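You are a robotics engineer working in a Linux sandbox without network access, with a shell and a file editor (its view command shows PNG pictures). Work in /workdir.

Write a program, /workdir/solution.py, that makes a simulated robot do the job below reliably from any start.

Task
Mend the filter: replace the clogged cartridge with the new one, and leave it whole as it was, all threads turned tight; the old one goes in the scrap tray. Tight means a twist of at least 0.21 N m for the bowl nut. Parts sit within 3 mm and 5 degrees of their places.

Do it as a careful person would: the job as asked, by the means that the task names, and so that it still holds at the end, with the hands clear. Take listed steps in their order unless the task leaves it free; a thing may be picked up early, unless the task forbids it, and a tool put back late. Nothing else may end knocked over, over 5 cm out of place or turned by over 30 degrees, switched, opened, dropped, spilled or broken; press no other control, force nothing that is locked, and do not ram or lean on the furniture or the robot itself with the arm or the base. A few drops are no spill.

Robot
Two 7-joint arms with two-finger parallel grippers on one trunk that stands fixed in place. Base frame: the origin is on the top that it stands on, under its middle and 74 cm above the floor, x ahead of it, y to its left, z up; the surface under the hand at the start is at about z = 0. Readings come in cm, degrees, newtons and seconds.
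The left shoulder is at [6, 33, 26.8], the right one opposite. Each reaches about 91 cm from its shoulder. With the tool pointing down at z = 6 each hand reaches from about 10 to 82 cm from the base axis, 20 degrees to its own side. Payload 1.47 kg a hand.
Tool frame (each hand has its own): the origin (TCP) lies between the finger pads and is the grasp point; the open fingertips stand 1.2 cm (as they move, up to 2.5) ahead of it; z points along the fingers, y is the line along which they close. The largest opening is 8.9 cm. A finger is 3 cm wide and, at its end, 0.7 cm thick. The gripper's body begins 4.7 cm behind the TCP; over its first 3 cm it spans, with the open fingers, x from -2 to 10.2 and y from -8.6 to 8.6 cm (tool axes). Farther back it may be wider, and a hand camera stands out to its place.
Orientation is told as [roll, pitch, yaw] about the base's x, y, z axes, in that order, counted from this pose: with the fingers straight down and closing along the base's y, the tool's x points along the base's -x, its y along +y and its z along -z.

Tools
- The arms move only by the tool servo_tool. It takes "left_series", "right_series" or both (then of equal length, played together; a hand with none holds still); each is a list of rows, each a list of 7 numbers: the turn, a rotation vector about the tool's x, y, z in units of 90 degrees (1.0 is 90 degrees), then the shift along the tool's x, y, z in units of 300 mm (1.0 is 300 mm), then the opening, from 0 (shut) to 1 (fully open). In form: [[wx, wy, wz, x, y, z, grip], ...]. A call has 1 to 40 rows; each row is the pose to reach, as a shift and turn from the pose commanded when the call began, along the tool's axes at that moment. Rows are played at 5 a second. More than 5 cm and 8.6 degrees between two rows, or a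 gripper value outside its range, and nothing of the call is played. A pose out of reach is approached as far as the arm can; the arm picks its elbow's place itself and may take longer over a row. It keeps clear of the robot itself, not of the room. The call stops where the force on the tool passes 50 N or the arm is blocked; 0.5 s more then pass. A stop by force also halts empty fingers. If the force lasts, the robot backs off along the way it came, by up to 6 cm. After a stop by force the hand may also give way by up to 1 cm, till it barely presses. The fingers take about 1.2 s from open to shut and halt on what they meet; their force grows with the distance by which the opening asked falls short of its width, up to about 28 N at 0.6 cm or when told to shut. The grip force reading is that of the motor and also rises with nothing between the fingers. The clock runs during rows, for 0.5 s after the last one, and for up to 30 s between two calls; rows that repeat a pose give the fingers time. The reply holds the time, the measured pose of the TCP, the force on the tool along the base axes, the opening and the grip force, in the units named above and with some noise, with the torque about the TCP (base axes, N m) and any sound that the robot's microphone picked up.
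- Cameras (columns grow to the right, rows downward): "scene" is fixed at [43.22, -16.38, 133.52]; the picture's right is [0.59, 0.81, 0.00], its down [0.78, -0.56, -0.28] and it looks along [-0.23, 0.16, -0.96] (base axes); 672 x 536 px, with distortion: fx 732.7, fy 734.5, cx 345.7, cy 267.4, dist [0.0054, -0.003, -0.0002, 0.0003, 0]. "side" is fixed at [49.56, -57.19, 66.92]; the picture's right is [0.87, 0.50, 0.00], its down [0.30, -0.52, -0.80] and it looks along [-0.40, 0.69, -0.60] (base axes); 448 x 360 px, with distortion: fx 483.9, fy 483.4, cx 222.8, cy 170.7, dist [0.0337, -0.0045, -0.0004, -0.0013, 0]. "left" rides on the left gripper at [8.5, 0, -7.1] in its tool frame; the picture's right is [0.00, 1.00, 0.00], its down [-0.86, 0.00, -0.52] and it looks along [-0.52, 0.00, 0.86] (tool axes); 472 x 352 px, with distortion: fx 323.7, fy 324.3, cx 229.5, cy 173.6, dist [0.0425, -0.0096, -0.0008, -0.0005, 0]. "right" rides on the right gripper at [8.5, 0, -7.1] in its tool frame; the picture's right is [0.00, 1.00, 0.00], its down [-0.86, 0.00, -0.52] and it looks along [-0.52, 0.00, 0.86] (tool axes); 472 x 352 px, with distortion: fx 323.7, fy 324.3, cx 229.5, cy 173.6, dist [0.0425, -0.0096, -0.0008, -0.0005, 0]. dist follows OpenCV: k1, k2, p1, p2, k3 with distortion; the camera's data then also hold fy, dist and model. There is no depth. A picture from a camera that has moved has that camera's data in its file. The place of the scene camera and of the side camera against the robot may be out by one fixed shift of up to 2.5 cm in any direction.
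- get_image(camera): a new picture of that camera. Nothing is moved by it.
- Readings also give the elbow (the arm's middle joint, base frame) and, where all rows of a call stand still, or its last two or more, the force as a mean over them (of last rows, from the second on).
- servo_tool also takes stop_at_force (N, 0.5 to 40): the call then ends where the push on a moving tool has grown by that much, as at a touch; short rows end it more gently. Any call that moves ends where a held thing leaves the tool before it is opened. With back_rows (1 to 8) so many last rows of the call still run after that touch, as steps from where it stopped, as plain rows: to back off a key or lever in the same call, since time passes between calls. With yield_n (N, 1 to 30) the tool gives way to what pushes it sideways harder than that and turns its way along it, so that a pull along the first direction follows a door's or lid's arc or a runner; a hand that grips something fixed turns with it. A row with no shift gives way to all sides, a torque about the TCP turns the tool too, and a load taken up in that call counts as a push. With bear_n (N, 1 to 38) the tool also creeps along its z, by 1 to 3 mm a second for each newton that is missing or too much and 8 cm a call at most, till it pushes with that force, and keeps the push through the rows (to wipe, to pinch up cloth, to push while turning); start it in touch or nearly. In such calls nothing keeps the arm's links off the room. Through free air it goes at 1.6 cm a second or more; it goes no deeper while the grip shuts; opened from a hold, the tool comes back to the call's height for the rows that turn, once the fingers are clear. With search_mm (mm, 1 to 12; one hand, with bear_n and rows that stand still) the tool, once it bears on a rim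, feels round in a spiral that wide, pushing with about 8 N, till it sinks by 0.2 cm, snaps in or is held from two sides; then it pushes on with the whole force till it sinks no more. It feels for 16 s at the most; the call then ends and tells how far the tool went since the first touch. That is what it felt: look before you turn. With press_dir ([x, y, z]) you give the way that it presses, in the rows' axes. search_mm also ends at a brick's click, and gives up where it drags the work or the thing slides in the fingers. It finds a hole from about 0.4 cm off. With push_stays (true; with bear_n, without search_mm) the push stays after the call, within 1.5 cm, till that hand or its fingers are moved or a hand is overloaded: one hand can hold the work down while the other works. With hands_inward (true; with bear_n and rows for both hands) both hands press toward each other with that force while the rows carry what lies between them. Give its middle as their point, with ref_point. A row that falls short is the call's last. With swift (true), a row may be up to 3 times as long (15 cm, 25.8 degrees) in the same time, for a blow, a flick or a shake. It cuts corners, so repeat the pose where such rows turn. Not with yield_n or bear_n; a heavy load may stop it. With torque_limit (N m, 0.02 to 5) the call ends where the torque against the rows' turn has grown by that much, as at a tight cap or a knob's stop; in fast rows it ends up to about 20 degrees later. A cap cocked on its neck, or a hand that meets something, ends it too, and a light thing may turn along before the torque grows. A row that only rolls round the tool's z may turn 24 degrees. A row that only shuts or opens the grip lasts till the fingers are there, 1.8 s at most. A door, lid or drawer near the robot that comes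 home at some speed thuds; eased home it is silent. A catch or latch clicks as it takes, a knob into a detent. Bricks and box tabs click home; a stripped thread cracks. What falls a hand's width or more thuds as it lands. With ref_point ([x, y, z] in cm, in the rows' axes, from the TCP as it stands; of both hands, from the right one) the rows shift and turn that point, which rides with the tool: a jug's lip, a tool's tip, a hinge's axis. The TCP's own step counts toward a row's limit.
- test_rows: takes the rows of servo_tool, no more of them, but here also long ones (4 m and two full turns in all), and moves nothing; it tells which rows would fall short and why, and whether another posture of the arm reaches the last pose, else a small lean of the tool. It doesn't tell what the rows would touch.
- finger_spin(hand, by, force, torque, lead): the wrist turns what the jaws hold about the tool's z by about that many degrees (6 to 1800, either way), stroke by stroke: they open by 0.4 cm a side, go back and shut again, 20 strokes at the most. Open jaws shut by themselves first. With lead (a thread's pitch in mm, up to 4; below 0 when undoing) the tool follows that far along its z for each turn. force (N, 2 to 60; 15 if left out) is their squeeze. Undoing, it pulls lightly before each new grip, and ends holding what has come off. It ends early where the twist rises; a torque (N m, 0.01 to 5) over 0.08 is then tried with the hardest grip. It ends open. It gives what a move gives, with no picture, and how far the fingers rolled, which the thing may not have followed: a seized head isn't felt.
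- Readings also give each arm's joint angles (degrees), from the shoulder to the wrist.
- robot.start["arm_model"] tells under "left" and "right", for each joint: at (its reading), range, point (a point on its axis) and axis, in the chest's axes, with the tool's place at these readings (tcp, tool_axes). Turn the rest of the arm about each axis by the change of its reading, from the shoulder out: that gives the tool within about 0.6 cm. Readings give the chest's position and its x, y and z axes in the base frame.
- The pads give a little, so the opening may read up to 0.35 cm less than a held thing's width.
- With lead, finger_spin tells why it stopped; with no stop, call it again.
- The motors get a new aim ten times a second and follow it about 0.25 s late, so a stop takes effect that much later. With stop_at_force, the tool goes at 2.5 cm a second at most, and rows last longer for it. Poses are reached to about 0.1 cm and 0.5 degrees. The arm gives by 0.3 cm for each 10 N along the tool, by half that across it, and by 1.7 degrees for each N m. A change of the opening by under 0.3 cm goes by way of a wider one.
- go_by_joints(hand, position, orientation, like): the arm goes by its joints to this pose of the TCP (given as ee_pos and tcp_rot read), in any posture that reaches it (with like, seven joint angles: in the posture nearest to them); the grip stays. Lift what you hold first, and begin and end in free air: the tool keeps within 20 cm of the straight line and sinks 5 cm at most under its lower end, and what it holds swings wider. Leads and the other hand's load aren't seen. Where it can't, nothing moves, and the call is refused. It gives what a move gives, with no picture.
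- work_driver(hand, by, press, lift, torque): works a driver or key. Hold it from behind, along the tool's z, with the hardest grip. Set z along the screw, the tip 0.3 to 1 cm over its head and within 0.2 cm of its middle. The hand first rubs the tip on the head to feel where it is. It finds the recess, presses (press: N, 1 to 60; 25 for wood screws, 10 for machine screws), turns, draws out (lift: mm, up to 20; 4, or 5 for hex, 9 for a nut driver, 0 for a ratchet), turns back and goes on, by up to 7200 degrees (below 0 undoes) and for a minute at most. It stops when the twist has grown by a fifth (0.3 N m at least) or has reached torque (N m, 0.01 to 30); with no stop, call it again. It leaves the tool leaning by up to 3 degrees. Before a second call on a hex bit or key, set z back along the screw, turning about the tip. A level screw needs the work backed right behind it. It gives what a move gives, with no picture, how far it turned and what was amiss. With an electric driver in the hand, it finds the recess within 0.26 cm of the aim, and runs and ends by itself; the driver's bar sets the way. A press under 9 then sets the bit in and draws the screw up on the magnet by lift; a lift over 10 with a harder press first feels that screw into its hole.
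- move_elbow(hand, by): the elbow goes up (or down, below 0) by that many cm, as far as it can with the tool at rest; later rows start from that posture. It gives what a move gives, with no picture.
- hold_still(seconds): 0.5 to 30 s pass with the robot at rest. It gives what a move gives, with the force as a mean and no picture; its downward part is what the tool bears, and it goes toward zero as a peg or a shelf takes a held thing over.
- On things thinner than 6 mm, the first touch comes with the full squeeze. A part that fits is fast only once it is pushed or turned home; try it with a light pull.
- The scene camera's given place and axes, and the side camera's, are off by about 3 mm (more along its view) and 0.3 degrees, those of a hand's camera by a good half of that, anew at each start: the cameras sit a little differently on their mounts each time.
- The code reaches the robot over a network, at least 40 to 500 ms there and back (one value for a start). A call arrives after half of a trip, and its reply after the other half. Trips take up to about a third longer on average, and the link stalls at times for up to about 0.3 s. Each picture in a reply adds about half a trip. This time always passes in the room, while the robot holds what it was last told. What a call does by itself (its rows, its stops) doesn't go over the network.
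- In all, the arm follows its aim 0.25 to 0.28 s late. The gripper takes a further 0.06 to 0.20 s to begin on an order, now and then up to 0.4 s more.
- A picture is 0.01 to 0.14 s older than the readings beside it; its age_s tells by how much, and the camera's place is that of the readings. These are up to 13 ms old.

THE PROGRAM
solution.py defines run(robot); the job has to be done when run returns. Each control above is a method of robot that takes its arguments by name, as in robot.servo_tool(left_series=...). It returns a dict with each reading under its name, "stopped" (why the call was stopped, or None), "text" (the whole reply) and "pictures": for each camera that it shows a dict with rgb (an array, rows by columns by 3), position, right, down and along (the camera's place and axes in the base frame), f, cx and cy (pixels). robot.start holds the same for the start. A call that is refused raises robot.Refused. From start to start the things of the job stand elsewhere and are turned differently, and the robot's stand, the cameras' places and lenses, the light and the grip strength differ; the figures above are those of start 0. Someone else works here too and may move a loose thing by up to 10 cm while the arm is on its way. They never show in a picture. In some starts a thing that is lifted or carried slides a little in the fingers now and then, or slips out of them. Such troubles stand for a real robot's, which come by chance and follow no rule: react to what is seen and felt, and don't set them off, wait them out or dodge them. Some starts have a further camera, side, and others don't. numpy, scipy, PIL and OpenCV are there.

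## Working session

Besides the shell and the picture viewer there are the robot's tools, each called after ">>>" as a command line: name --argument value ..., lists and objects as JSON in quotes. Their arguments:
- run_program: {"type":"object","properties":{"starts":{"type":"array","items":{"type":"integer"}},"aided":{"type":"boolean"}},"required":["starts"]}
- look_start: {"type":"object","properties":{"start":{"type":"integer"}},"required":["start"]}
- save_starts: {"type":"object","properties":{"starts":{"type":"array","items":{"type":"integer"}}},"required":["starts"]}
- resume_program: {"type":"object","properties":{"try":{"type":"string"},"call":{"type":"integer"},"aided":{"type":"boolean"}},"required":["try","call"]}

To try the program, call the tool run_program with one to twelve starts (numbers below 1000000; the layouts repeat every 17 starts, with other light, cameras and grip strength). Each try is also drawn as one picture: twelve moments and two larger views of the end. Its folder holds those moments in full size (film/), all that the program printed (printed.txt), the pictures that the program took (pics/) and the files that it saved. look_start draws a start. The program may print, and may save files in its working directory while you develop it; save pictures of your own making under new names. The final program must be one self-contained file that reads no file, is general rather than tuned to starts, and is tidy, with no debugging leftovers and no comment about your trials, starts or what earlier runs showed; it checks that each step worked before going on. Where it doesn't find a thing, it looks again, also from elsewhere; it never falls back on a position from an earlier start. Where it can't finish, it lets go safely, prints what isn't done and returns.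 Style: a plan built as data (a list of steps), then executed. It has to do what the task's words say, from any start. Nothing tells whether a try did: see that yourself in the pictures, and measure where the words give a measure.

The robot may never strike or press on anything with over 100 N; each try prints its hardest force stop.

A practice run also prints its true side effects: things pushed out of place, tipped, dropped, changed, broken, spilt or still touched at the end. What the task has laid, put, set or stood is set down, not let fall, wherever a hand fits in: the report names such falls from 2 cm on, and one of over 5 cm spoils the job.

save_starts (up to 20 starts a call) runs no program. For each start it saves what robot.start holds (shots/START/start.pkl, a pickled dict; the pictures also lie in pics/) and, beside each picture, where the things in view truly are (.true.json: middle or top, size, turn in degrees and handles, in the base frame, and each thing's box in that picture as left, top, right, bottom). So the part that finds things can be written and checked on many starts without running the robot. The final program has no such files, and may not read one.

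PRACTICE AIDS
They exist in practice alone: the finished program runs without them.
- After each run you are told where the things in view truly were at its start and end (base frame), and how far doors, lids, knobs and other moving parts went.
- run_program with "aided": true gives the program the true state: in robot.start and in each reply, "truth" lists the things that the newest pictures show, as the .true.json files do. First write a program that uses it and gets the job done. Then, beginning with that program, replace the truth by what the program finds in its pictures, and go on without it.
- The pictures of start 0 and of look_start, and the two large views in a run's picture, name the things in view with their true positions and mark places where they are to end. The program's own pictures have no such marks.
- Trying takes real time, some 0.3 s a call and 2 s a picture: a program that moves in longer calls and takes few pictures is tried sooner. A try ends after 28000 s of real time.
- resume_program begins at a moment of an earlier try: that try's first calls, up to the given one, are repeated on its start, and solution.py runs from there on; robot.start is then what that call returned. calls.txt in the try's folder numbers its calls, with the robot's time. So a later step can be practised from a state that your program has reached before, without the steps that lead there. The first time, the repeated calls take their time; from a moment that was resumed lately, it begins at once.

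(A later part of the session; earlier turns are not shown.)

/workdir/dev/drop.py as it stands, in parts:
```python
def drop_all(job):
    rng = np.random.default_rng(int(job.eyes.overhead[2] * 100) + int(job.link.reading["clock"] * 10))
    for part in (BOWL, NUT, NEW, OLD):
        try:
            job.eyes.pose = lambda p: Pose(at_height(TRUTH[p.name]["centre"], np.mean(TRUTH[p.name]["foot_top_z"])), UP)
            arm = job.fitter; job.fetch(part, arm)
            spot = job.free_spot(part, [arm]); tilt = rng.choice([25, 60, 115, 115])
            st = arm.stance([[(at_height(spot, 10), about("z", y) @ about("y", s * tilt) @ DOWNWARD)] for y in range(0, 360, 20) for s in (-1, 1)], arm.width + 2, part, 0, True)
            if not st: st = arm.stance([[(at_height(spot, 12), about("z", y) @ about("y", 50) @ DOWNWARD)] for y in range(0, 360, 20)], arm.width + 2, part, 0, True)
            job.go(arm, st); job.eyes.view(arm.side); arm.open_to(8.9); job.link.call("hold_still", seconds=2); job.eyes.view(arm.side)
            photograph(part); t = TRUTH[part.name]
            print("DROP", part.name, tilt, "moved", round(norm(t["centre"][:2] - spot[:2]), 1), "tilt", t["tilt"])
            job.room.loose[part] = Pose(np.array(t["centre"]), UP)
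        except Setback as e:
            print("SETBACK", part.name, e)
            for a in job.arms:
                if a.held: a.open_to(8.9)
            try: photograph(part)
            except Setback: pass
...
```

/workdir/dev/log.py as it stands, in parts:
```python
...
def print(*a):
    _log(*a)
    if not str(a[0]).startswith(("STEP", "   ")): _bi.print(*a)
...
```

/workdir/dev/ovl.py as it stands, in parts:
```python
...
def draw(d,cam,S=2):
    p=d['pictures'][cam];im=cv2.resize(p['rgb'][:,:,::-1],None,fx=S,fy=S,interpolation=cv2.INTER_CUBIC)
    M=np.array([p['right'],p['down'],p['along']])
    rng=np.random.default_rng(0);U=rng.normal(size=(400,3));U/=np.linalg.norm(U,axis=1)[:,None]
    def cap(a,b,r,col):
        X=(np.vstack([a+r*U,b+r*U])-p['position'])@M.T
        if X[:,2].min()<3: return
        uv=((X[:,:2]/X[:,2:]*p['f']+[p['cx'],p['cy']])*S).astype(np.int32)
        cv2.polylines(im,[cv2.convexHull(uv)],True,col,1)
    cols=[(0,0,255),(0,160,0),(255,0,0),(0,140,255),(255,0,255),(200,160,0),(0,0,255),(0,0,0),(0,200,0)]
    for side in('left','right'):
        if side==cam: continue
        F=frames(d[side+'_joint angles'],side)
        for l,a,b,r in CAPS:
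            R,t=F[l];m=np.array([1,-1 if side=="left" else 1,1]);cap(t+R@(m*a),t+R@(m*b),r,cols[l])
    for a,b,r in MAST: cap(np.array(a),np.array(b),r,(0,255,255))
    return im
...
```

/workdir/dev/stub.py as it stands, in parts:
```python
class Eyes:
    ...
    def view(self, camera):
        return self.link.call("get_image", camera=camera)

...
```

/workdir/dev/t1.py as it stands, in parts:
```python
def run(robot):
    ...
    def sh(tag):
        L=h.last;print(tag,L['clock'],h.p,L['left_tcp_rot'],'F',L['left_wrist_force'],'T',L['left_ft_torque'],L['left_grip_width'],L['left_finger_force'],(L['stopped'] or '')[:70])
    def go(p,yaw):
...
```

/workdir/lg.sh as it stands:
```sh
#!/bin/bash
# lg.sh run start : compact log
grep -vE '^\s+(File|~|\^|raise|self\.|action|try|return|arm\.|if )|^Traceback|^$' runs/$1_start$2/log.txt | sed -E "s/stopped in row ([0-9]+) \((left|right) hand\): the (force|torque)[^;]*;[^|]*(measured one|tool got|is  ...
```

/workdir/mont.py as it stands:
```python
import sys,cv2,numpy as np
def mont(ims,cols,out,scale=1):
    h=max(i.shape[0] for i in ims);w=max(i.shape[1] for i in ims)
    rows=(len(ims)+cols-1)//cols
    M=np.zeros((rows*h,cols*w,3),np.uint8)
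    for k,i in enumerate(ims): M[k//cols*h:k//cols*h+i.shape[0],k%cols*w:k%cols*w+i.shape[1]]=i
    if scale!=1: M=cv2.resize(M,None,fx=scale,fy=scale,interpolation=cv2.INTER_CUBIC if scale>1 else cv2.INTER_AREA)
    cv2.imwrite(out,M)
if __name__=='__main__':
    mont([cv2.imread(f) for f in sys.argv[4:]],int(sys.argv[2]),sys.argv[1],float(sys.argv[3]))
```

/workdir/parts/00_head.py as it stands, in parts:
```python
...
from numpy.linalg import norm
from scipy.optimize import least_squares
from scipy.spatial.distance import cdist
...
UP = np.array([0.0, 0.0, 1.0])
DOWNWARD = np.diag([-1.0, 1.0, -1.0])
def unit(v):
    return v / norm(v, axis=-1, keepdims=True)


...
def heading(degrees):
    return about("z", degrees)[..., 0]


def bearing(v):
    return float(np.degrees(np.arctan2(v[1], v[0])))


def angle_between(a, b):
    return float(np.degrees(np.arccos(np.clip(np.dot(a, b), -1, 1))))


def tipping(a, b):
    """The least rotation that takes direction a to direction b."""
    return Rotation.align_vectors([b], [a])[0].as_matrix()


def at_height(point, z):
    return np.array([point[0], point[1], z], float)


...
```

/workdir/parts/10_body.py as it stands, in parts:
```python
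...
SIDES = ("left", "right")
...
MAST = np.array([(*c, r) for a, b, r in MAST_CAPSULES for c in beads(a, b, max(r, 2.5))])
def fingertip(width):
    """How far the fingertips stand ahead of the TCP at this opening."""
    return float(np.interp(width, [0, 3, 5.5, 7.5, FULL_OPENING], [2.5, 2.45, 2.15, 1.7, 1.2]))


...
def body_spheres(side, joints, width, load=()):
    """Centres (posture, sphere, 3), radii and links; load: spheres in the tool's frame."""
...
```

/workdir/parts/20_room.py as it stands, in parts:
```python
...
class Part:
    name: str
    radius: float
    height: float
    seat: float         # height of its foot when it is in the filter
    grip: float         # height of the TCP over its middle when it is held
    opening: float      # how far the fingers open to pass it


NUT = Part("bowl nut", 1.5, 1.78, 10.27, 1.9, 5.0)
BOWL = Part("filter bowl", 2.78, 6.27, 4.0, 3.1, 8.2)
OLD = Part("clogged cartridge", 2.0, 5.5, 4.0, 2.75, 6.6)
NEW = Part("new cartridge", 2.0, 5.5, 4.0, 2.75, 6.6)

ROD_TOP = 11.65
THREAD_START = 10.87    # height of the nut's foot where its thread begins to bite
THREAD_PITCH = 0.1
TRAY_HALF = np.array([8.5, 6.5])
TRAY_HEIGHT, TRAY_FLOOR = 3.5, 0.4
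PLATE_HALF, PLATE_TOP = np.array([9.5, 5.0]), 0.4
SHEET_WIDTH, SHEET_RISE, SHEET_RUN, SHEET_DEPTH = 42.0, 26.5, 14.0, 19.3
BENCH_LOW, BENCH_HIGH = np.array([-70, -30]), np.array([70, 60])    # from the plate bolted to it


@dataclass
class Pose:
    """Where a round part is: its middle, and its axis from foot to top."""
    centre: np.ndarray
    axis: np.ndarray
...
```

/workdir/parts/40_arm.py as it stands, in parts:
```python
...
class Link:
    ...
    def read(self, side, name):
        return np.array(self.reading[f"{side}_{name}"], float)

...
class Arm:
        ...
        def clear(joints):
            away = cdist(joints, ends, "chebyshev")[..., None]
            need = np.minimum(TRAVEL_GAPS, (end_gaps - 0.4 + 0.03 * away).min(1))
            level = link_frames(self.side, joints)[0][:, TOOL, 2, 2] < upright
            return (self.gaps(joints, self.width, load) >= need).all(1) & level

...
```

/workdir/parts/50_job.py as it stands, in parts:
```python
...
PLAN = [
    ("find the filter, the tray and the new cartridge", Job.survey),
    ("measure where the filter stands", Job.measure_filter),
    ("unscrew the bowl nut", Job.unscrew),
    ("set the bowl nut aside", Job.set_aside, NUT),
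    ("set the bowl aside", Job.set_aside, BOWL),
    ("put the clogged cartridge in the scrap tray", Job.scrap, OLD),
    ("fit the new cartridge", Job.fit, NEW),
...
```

```bash
cd /workdir && ./lg.sh 020 32 | grep -B9 -A4 SETBACK | cut -c1-220 | head -16; ./lg.sh 020 36 | grep -B5 -A2 SETBACK | cut -c1-220; cat > dev/data.py <<'E'
import glob,pickle,cv2,json,numpy as np,sys
sys.path.insert(0,'/workdir')
from mont import mont
def load(f):
    d=pickle.load(open(f,'rb'));d['pic']['rgb']=cv2.imdecode(d['pic']['rgb'],1);d['f']=f;return d
def proj(p,X):
    c=(np.array(X,float)-p['position'])@np.array([p['right'],p['down'],p['along']]).T
    return np.array([p['f']*c[0]/c[2]+p['cx'],p['f']*c[1]/c[2]+p['cy']]),c[2]
def crop(p,X,half=5,size=240,im=None):
    uv,z=proj(p,X);s=size/2/(half*p['f']/z)
    return cv2.warpAffine((p['rgb'][...,::-1] if im is None else im).copy(),np.array([[s,0,size/2-s*uv[0]],[0,s,size/2-s*uv[1]]]),(size,size),flags=cv2.INTER_CUBIC)
E
python3 - <<'E'
exec(open('dev/data.py').read())
ims=[]
for s,names in ((22,('filter bowl','bowl nut','new cartridge')),(24,('filter bowl','bowl nut','clogged cartridge'))):
    D=[load(f) for f in sorted(glob.glob(f'runs/020_start{s}/v*.pkl'))]
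    for n in names:
        sel=[d for d in D if 'photograph' in d['who'] and d['camera'] in('left','right') and np.linalg.norm(np.subtract(d['reading'][d['camera']+'_ee_pos'],d['truth'][n]['centre'])[:2])<1]
        sel=[[d for d in D if d['camera']=='scene'][-1]]+sel[1:6]
        ims+=[crop(d['pic'],d['truth'][n]['centre'],3 if 'nut' in n else 5,260) for d in sel]
        while len(ims)%6: ims.append(ims[-1]*0)
mont(ims,6,'v/a.png')
E
```

```text
164 224.5 servo l [44.93,11.04,10.11] [-0.2,-0.1,165.1] F[0.4,-0.6,0.1] T0.03 w5.58/28.0 filter[45.0,11.0,7.2] y-180 t0
165 229.4 servo l [44.98,10.97,20.36] [-0.2,-0.1,165.1] F[0.1,0.3,-0.9] T-0.02 w5.58/26.6 sf15 filter[45.1,11.0,17.4] y-180 t0
166 None image left 
 HOLD filter bowl [ 0.11 -0.05 2.91] was [0.08 0.03 2.97] 0
167 232.0 go_by l [46.13,8.17,21.29] [10.7,-0.9,167.0] F[-0.6,-0.2,0.2] T0.0 w5.58/27.5 q[119,-1,-91,120,11,58,9] dq 2 filter[46.1,7.6,18.4] y-178 t11
168 233.3 go_by l [47.93,6.04,26.99] [22.9,2.7,169.5] F[-0.3,0.3,-0.3] T0.0 w5.58/27.1 q[93,-6,-67,117,19,58,6] dq 5 filter[47.9,4.9,24.3] y-177 t23
169 234.7 go_by l [39.97,4.76,21.97] [18.4,-0.6,163.3] F[-0.2,-0.2,0.2] T0.0 w5.58/27.5 q[80,-12,-45,130,12,54,11] dq 3 filter[39.8,3.9,19.2] y178 t19
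170 236.0 go_by l [32.59,5.6,17.87] [11.1,-0.8,156.5] F[-0.4,-0.5,-0.5] T0.0 w5.58/27.9 q[67,-17,-25,142,5,50,16] dq 0 filter[32.4,5.0,15.0] y171 t11
171 238.1 go_by l [27.01,8.98,13.21] [0.0,0.1,150.0] F[-1.3,-0.4,0.5] T0.02 w0.01/15.4 q[51,-21,-2,155,-1,46,20] dq 1 STOP heard: thud | stopped (left hand): the held thing left the tool; the commanded pose is now the me
SETBACK set the bowl aside the filter bowl slipped out of the fingers
172 241.8 hold_ l [27.02,8.98,13.21] [0.0,0.1,150.0] F[-0.1,0.7,0.7] T0.02 w0.01/15.1 {'seconds': 3} filter[9.0,2.6,2.8] y-170 t90
173 None image scene 
174 None image left 
FELL {'name': 'filter bowl','centre': [9.0,2.6,2.8],'size': [5.6,5.5,6.3],'yaw': -170.0,'tilt': 90,'foot_top_z': [-1.1,6.7]}
209 306.4 servo r [4.0,14.95,6.3] [0.0,-0.1,-44.9] F[0.3,-0.1,0.0] T0.0 w5.53/27.3 filter[3.9,15.0,3.2] y105 t0
210 308.1 servo r [3.99,14.98,11.29] [-0.1,-0.1,-44.9] F[0.0,-0.3,-0.1] T0.02 w5.53/27.5 filter[3.9,15.0,8.1] y105 t0
211 None image right filter[3.9,15.0,8.2] y105 t0
 HOLD filter bowl [ 0.08 -0.04 3.14] was [0.04 0.04 3.15] 0
212 310.1 go_by r [9.74,19.34,16.15] [15.5,5.7,-42.4] F[0.8,-0.3,0.4] T0.03 w4.49/0.0 q[74,6,14,127,-13,32,-40] dq 4 filter[7.6,22.4,4.8] y103 t123
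SETBACK filter bowl the filter bowl slipped out of the fingers
213 313.8 hold_ r [9.75,19.31,16.14] [15.6,5.7,-42.4] F[0.3,0.2,-0.1] T0.0 w0.01/18.7 {'seconds': 3} filter[3.4,21.0,3.2] y109 t180
214 None image scene 
```

View /workdir/v/a.png

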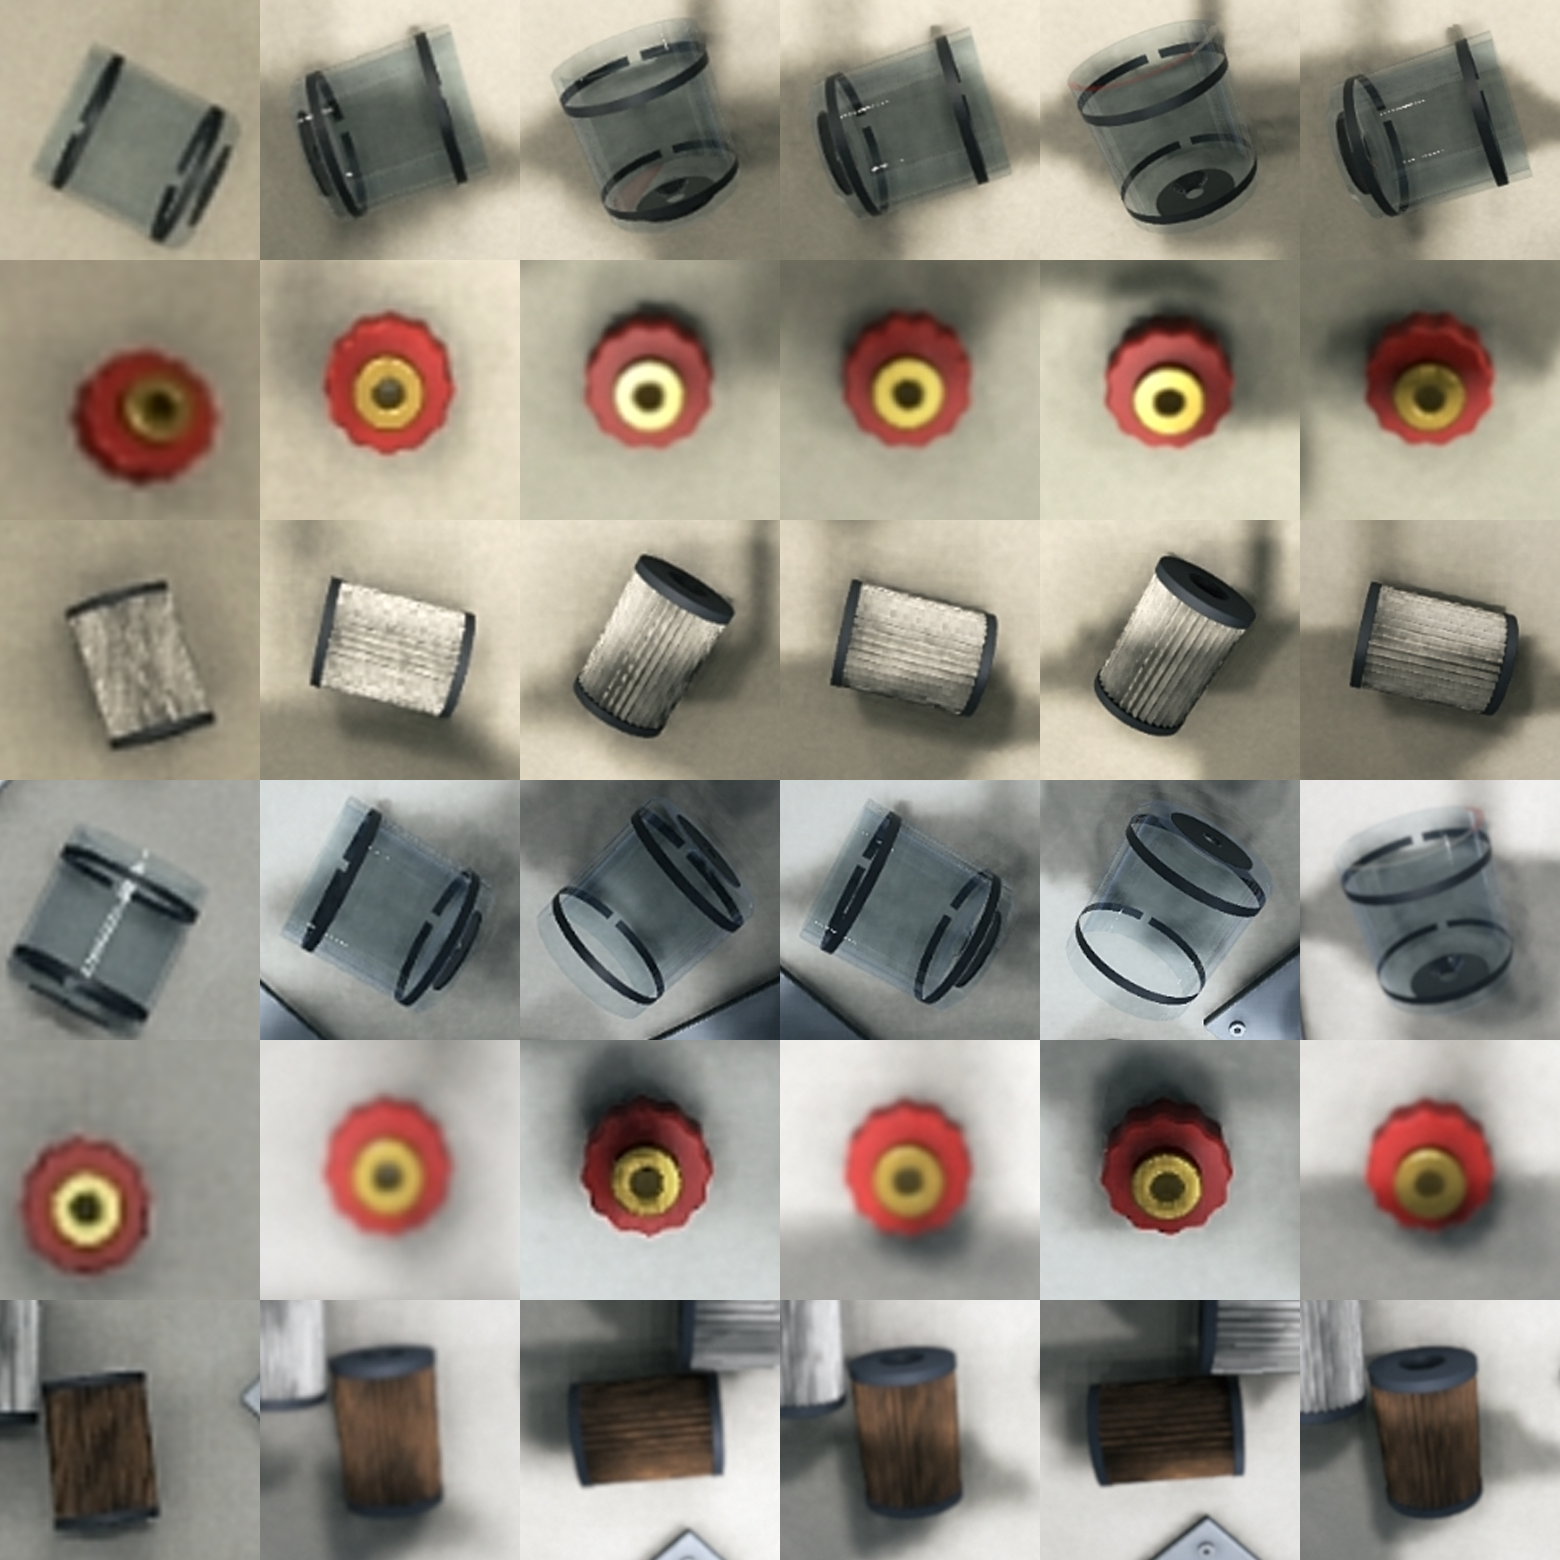

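```bash
cd /workdir && cat > parts/30_view.py <<'E'
# ---------------------------------------------------------------- pictures

class View:
    """A picture, the place of its camera, and which of its pixels the robot leaves clear."""

    def __init__(self, picture):
        self.rgb = np.asarray(picture["rgb"], np.float32)
        self.origin = np.array(picture["position"], float)
        self.axes = np.array([picture["right"], picture["down"], picture["along"]], float)
        self.focal = np.array([picture["f"], picture.get("fy", picture["f"])])
        self.middle = np.array([picture["cx"], picture["cy"]])
        self.distortion = [*picture.get("dist", []), 0, 0, 0, 0, 0][:5]
        self.clear = np.ones(self.rgb.shape[:2], np.float32)

    def depth(self, points):
        return (points - self.origin) @ self.axes[2]

    def project(self, points):
        x, y, z = np.moveaxis((points - self.origin) @ self.axes.T, -1, 0)
        x, y = x / np.maximum(z, 0.1), y / np.maximum(z, 0.1)
        k1, k2, p1, p2, k3 = self.distortion
        r2 = np.minimum(x * x + y * y, 2)
        grow = 1 + r2 * (k1 + r2 * (k2 + r2 * k3)) + np.clip(2 * (p1 * y + p2 * x), -0.1, 0.1)
        return np.stack([x * grow + p2 * r2, y * grow + p1 * r2], -1) * self.focal + self.middle

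    def cover_spheres(self, spheres):
        for *centre, radius in spheres:
            sight = centre - self.origin
            if self.depth(np.array(centre)) > radius:
                rim = heading(np.arange(0, 360, 30)) @ tipping(UP, sight).T
                self.cover(centre + radius * rim)

    def cover(self, corners):
        hull = cv2.convexHull(np.clip(self.project(corners), -2e4, 2e4).astype(np.int32))
        cv2.fillConvexPoly(self.clear, hull, 0)


def sample(image, pixels):
    """The image at these pixels (rows of column and row); zero outside it."""
    return cv2.remap(image, pixels.astype(np.float32), None, cv2.INTER_LINEAR)


# ---------------------------------------------------------------- finding a round part by its edges

def surface_at(part, eye, rays):
    """The look of what each ray meets first; all in the part's own frame."""
    inner, outer, low, high = np.array([body[:4] for body in part.bodies]).T[..., None]
    a, b = (rays[:, :2] ** 2).sum(1) + 1e-9, rays[:, :2] @ eye[:2]
    reach = []
    with np.errstate(invalid="ignore", divide="ignore"):
        root = np.sqrt(b * b - a * (eye[:2] @ eye[:2] - outer ** 2))
        for t in ((-b - root) / a, (-b + root) / a):
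            z = eye[2] + t * rays[:, 2]
            reach.append(np.where((low <= z) & (z <= high), t, np.inf))
        for t in ((low - eye[2]) / rays[:, 2], (high - eye[2]) / rays[:, 2]):
            radius = np.hypot(eye[0] + t * rays[:, 0], eye[1] + t * rays[:, 1])
            reach.append(np.where((inner <= radius) & (radius <= outer), t, np.inf))
    reach = np.min(reach, 0)
    looks = np.array([body[4] for body in part.bodies] + [BACKGROUND])
    return looks[np.where(np.isfinite(reach.min(0)), reach.argmin(0), -1)]


def outline(part, pose, eye, count=48):
    """Edges that show from the eye: points, directions in which a tint grows across them, and that tint."""
    rot = tipping(UP, pose.axis)
    eye = rot.T @ (eye - pose.centre)
    points, tangents = [], []
    for radius, z in sorted({(r, z) for body in part.bodies for r in body[:2] for z in body[2:4] if r}):
        angles = np.linspace(0, 360, int(count * np.sqrt(radius / part.radius)), endpoint=False)
        points.append(radius * heading(angles) + z * UP)
        tangents.append(heading(angles + 90))
    for _, radius, low, high, _ in part.bodies:
        if norm(eye[:2]) > radius:
            levels = np.linspace(low, high, 2 + int(count * (high - low) / part.radius / 6 * norm(unit(eye)[:2])))[1:-1]
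            spread = np.degrees(np.arccos(radius / norm(eye[:2])))
            for angle in (bearing(eye) - spread, bearing(eye) + spread):
                points.append(radius * heading(angle) + np.outer(levels, UP))
                tangents.append(np.outer(np.ones_like(levels), UP))
    points = np.vstack(points)
    across = unit(np.cross(np.vstack(tangents), points - eye))
    step = surface_at(part, eye, points + 0.015 * across - eye) - surface_at(part, eye, points - 0.015 * across - eye)
    tint = np.abs(step).argmax(1)
    sign = np.sign(step[np.arange(len(step)), tint])
    shows = sign != 0
    return pose.centre + points[shows] @ rot.T, (sign[:, None] * across)[shows] @ rot.T, tint[shows]


def tints(rgb):
    """Lightness and redness. Red counts as light, so that dark parts stand out in the tray too."""
    return np.stack([rgb[..., 0], rgb[..., 0] - rgb[..., 1]])


def edges_near(view, points, across, tint, reach):
    """For each point of an outline: its pixel, its direction, and the offset and strength of the nearest edge."""
    pixels = view.project(points)
    normals = unit(view.project(points + 0.01 * across) - pixels)
    offsets = np.arange(-np.ceil(reach) - 2, np.ceil(reach) + 2.1, 0.5)
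    line = pixels[:, None] + offsets[:, None] * normals[:, None]
    rgb = np.mean([sample(view.rgb, line + aside * normals[:, None, ::-1] * [1, -1]) for aside in (-1, 0, 1)], 0)
    profile = tints(rgb)[tint, np.arange(len(tint))]
    slope = gaussian_filter1d(profile, 1.6, order=1, axis=1, mode="nearest") * 2
    strength = slope / (gaussian_filter1d(rgb[..., 0], 3, axis=1, mode="nearest") + 15)
    peaks = (slope >= np.roll(slope, 1, 1)) & (slope > np.roll(slope, -1, 1)) & (np.abs(offsets) <= reach)
    worth = np.where(peaks & (sample(view.clear, line) > 0.99), np.tanh(strength / 0.15), 0)
    row, k = np.arange(len(tint)), (worth * np.exp(-(offsets / reach) ** 2))[:, 1:-1].argmax(1) + 1
    before, at, after = slope[row, k - 1], slope[row, k], slope[row, k + 1]
    trim = np.clip(0.25 * (after - before) / np.maximum(2 * at - before - after, 1e-6), -0.25, 0.25)
    return pixels, normals, offsets[k] + trim, np.clip(worth[row, k] / 0.35 - 0.3, 0, 1)


def fit(view, part, guess, slack, frame=np.eye(3), reach=0.5):
    """Fits a part to the picture's edges: the share of them that agrees, and the pose.

    slack tells how far the guess may be off: along the frame's axes, and in degrees about its x and y.
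    """
    def motion(change):
        return frame @ change[:3], Rotation.from_rotvec(frame[:, :2] @ change[3:], degrees=True).as_matrix()

    def misses(change):
        shift, turn = motion(change)
        return ((view.project(guess.centre + shift + own @ turn.T) - pixels) * normals).sum(1) - offsets

    scale = view.focal[0] / max(view.depth(guess.centre), 5)
    close, slack = max(1.0, 0.05 * scale), np.array(slack, float)
    change, pose = np.zeros(5), guess
    for share in (1, 0.7, 0.45, 0.3, 0.2, 0.15):
        points, across, tint = outline(part, pose, view.origin)
        shown = sample(view.clear, view.project(points)[None])[0] > 0.99
        if shown.mean() < 0.4:
            return 0.0, guess
        span = max(reach * share * scale, 2 * close)
        pixels, normals, offsets, strength = edges_near(view, points[shown], across[shown], tint[shown], span)
        own = (points[shown] - pose.centre) @ motion(change)[1]
        for _ in range(3):
            miss = misses(change)
            slopes = np.column_stack([(misses(change + 1e-3 * step) - miss) * 1e3 for step in np.diag(slack)])
            weighed = slopes.T * strength / (1 + (2.5 * miss / span) ** 2) ** 2 / span ** 2
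            change = change - slack * np.linalg.solve(weighed @ slopes + np.eye(5), weighed @ miss + change / slack)
        shift, turn = motion(change)
        pose = Pose(guess.centre + shift, turn @ guess.axis)
    agreeing = strength / (1 + (misses(change) / close) ** 4)
    return float(agreeing.sum() / max(shown.sum(), 0.7 * len(shown))), pose


def edge_maps(view, grid):
    """For a grid of points: how well an edge of each tint and of each of 16 directions shows near each."""
    pixels = view.project(grid)
    stride = norm(pixels[0, 1] - pixels[0, 0])
    rgb = np.mean([sample(view.rgb, pixels + 0.3 * stride * np.array(corner))
                   for corner in ((1, 1), (1, -1), (-1, 1), (-1, -1))], 0)
    weight = cv2.erode(sample(view.clear, pixels), np.ones((5, 5))) / (cv2.blur(rgb[..., 0], (3, 3)) + 15) / 8
    maps = []
    for image in tints(rgb):
        slope = np.stack([cv2.Sobel(image, -1, 0, 1), cv2.Sobel(image, -1, 1, 0)], -1) * weight[..., None]
        size = norm(slope, axis=2) + 1e-6
        facing = np.clip(4 * slope @ heading(np.arange(16) * 22.5)[:, :2].T.astype(np.float32) / size[..., None] - 3, 0, 1)
        maps.append(cv2.dilate(facing * np.clip(size / 0.1 - 0.25, 0, 1)[..., None], np.ones((3, 3))))
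    return np.moveaxis(np.array(maps), 3, 1).copy()


def scan(view, part, poses, half):
    """Slides a part over a square about each of the poses, which share a spot; scores and poses of the best."""
    cell = part.radius / 22 + 0.06
    spot = poses[0].centre
    travel, rim = int(np.ceil(half / cell)), int(np.hypot(part.radius, part.height / 2) * 1.8 / cell)
    steps = np.arange(-travel - rim, travel + rim + 1) * cell
    maps = edge_maps(view, spot + np.stack(np.meshgrid(steps, steps, [0], indexing="ij"), -1)[:, :, 0])
    if maps.max((2, 3)).sum() < 4:
        return []
    windows = np.lib.stride_tricks.sliding_window_view(maps, (2 * travel + 1,) * 2, axis=(2, 3))

    def cells(points):
        rays = points - view.origin
        return (view.origin + rays * (spot[2] - view.origin[2]) / rays[:, 2:] - spot)[:, :2] / cell

    found = []
    for pose in poses:
        points, across, tint = outline(part, pose, view.origin, 24)
        at = cells(points)
        along = cells(points + 0.01 * np.cross(across, unit(points - view.origin))) - at
        direction = np.round(np.arctan2(-along[:, 0], along[:, 1]) / np.pi * 8).astype(int) % 16
        i, j = np.clip(np.round(at).astype(int) + rim, 0, 2 * rim).T
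        scores = windows[tint, direction, i, j].mean(0)
        best = np.array(np.unravel_index(scores.argmax(), scores.shape))
        found.append((scores.max(), Pose(pose.centre + at_height((best - travel) * cell, 0), pose.axis)))
    return found


E
python3 - <<'E'
p='/workdir/parts/00_head.py';s=open(p).read()
s=s.replace("from scipy.optimize","from scipy.ndimage import gaussian_filter1d\nfrom scipy.optimize")
s=s.replace('''    return Rotation.align_vectors([b], [a])[0].as_matrix()
''','''    a, b = unit(a), unit(b)
    between = unit(a + b if a @ b > -0.999999 else np.cross(a, np.eye(3)[np.abs(a).argmin()]))
    return (np.eye(3) - 2 * np.outer(between, between)) @ (np.eye(3) - 2 * np.outer(a, a))
''')
open(p,'w').write(s)
p='/workdir/parts/20_room.py';s=open(p).read()
a=s.index('    opening: float ');b=s.index('ROD_TOP = ')
s=s[:a]+'''    opening: float      # how far the fingers open to pass it
    bodies: tuple       # rings about its axis: inner and outer radius, lower and upper end, look


# Looks, as ranks in lightness and redness.
BACKGROUND = BRASS = PAPER = (1, 0)
DARK, HOLE, RED, DIRT = (0, 0), (-1, 0), (1, 1), (0, 0.5)


def cartridge(name, pleats):
    return Part(name, 2.0, 5.5, 4.0, 2.75, 6.2, (
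        (0.85, 2.0, 2.45, 2.75, DARK), (0.85, 2.0, -2.75, -2.45, DARK),
        (0, 1.9, -2.45, 2.45, pleats), (0, 0.85, -2.75, 2.75, HOLE)))


NUT = Part("bowl nut", 1.5, 1.78, 10.27, 1.9, 5.0, (
    (0.8, 1.45, -0.3, 0.89, RED), (0.33, 0.8, -0.89, 0.89, BRASS), (0, 0.33, -0.89, 0.89, HOLE)))
BOWL = Part("filter bowl", 2.78, 6.27, 4.0, 3.1, 7.8, (
    (0.38, 1.7, 3.0, 3.13, DARK), (2.6, 2.6, 2.05, 2.35, DARK), (2.6, 2.6, -2.3, -2.0, DARK)))
OLD, NEW = cartridge("clogged cartridge", DIRT), cartridge("new cartridge", PAPER)

'''+s[b:]
open(p,'w').write(s)
E
cat >> dev/data.py <<'E'
import os,time
for _f in sorted(glob.glob('/workdir/parts/*.py')): exec(compile(open(_f).read(),_f,'exec'))
np.set_printoptions(precision=2,suppress=True,linewidth=200)
PARTS=(NUT,BOWL,OLD,NEW)
def tool(d,s=None):
    s=s or d['camera'];r=d['reading']
    return np.array(r[s+'_ee_pos']),Rotation.from_euler('xyz',r[s+'_tcp_rot'],degrees=True).as_matrix()@DOWNWARD
def mkview(d):
    v=View(d['pic']);r=d['reading']
    for s in SIDES:
        w=r[s+'_grip_width']
        if s!=d['camera']:
            c,rad,_=body_spheres(s,r[s+'_joint angles'],w);v.cover_spheres(np.c_[c[0],rad+1])
        else:
            p,R=tool(d)
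            for sg in(-1,1): v.cover(p+np.array([(x,sg*(w/2+y),z) for x in(-1.6,1.6) for y,z in((-.05,fingertip(w)+.1),(.8,fingertip(w)+.1),(-.05,-4),(4,-4))])@R.T)
    v.cover_spheres(MAST[:-3]);return v
def draw(v,part,pose,half=None,size=300,txt='',at=None):
    X=pose.centre if at is None else at;half=half or part.radius*1.2+part.height*.35
    uv=v.project(X);s=size/2/(half*v.focal[0]/v.depth(X));o=size/2-s*uv
    im=(255*(v.rgb[...,::-1]/255)**.7*(.75+.25*v.clear[...,None])+(1-v.clear[...,None])*[40,0,0]).astype(np.uint8)
    im=cv2.warpAffine(im,np.array([[s,0,o[0]],[0,s,o[1]]]),(size,size),flags=cv2.INTER_CUBIC)
    if pose:
        P,A,T=outline(part,pose,v.origin)
        for q,t in zip(v.project(P)*s+o,T): cv2.circle(im,tuple(np.clip(q*16,-1e6,1e6).astype(int).tolist()),16,(0,255,0) if t else (0,255,255),-1,cv2.LINE_AA,4)
    for k,l in enumerate(txt.split('\n')): cv2.putText(im,l,(3,14+14*k),0,.45,(255,0,255),1,cv2.LINE_AA)
    return im
def tpose(d,part):
    t=d['truth'][part.name]
    return Pose(at_height(t['centre'],t['foot_top_z'][0]+part.height/2 if t['tilt']<3 else t['centre'][2]),UP if t['tilt']<90 else -UP)
E
python3 - <<'E'
exec(open('dev/data.py').read())
print({(k,p.get('model'),len(p.get('dist',[]))) for f in glob.glob('shots/*/start.pkl') for k,p in pickle.load(open(f,'rb'))['pictures'].items()})
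D=[load(f) for f in sorted(glob.glob('runs/019_start5/v*.pkl'))];ims=[]
for d in D:
    if d['camera'] not in SIDES or d['who'][-2]=='survey': continue
    p,R=tool(d);part=min(PARTS,key=lambda q:norm(tpose(d,q).centre+q.height/2*UP-p));v=mkview(d);g=tpose(d,part);t=time.time()
    q,pose=fit(v,part,g,[.5,.5,.5,5,5]);ims.append(draw(v,part,pose,size=250,txt=f'{q:.2f} {pose.centre-g.centre}\n{angle_between(pose.axis,UP):.1f}'))
print(len(ims),time.time()-t);mont(ims[5:53],8,'v/a.png')
E
```

```text
{('right', 'radial', 5), ('side', 'radial', 5), ('scene', 'radial', 5), ('left', 'radial', 5)}
42 0.02256298065185547
```

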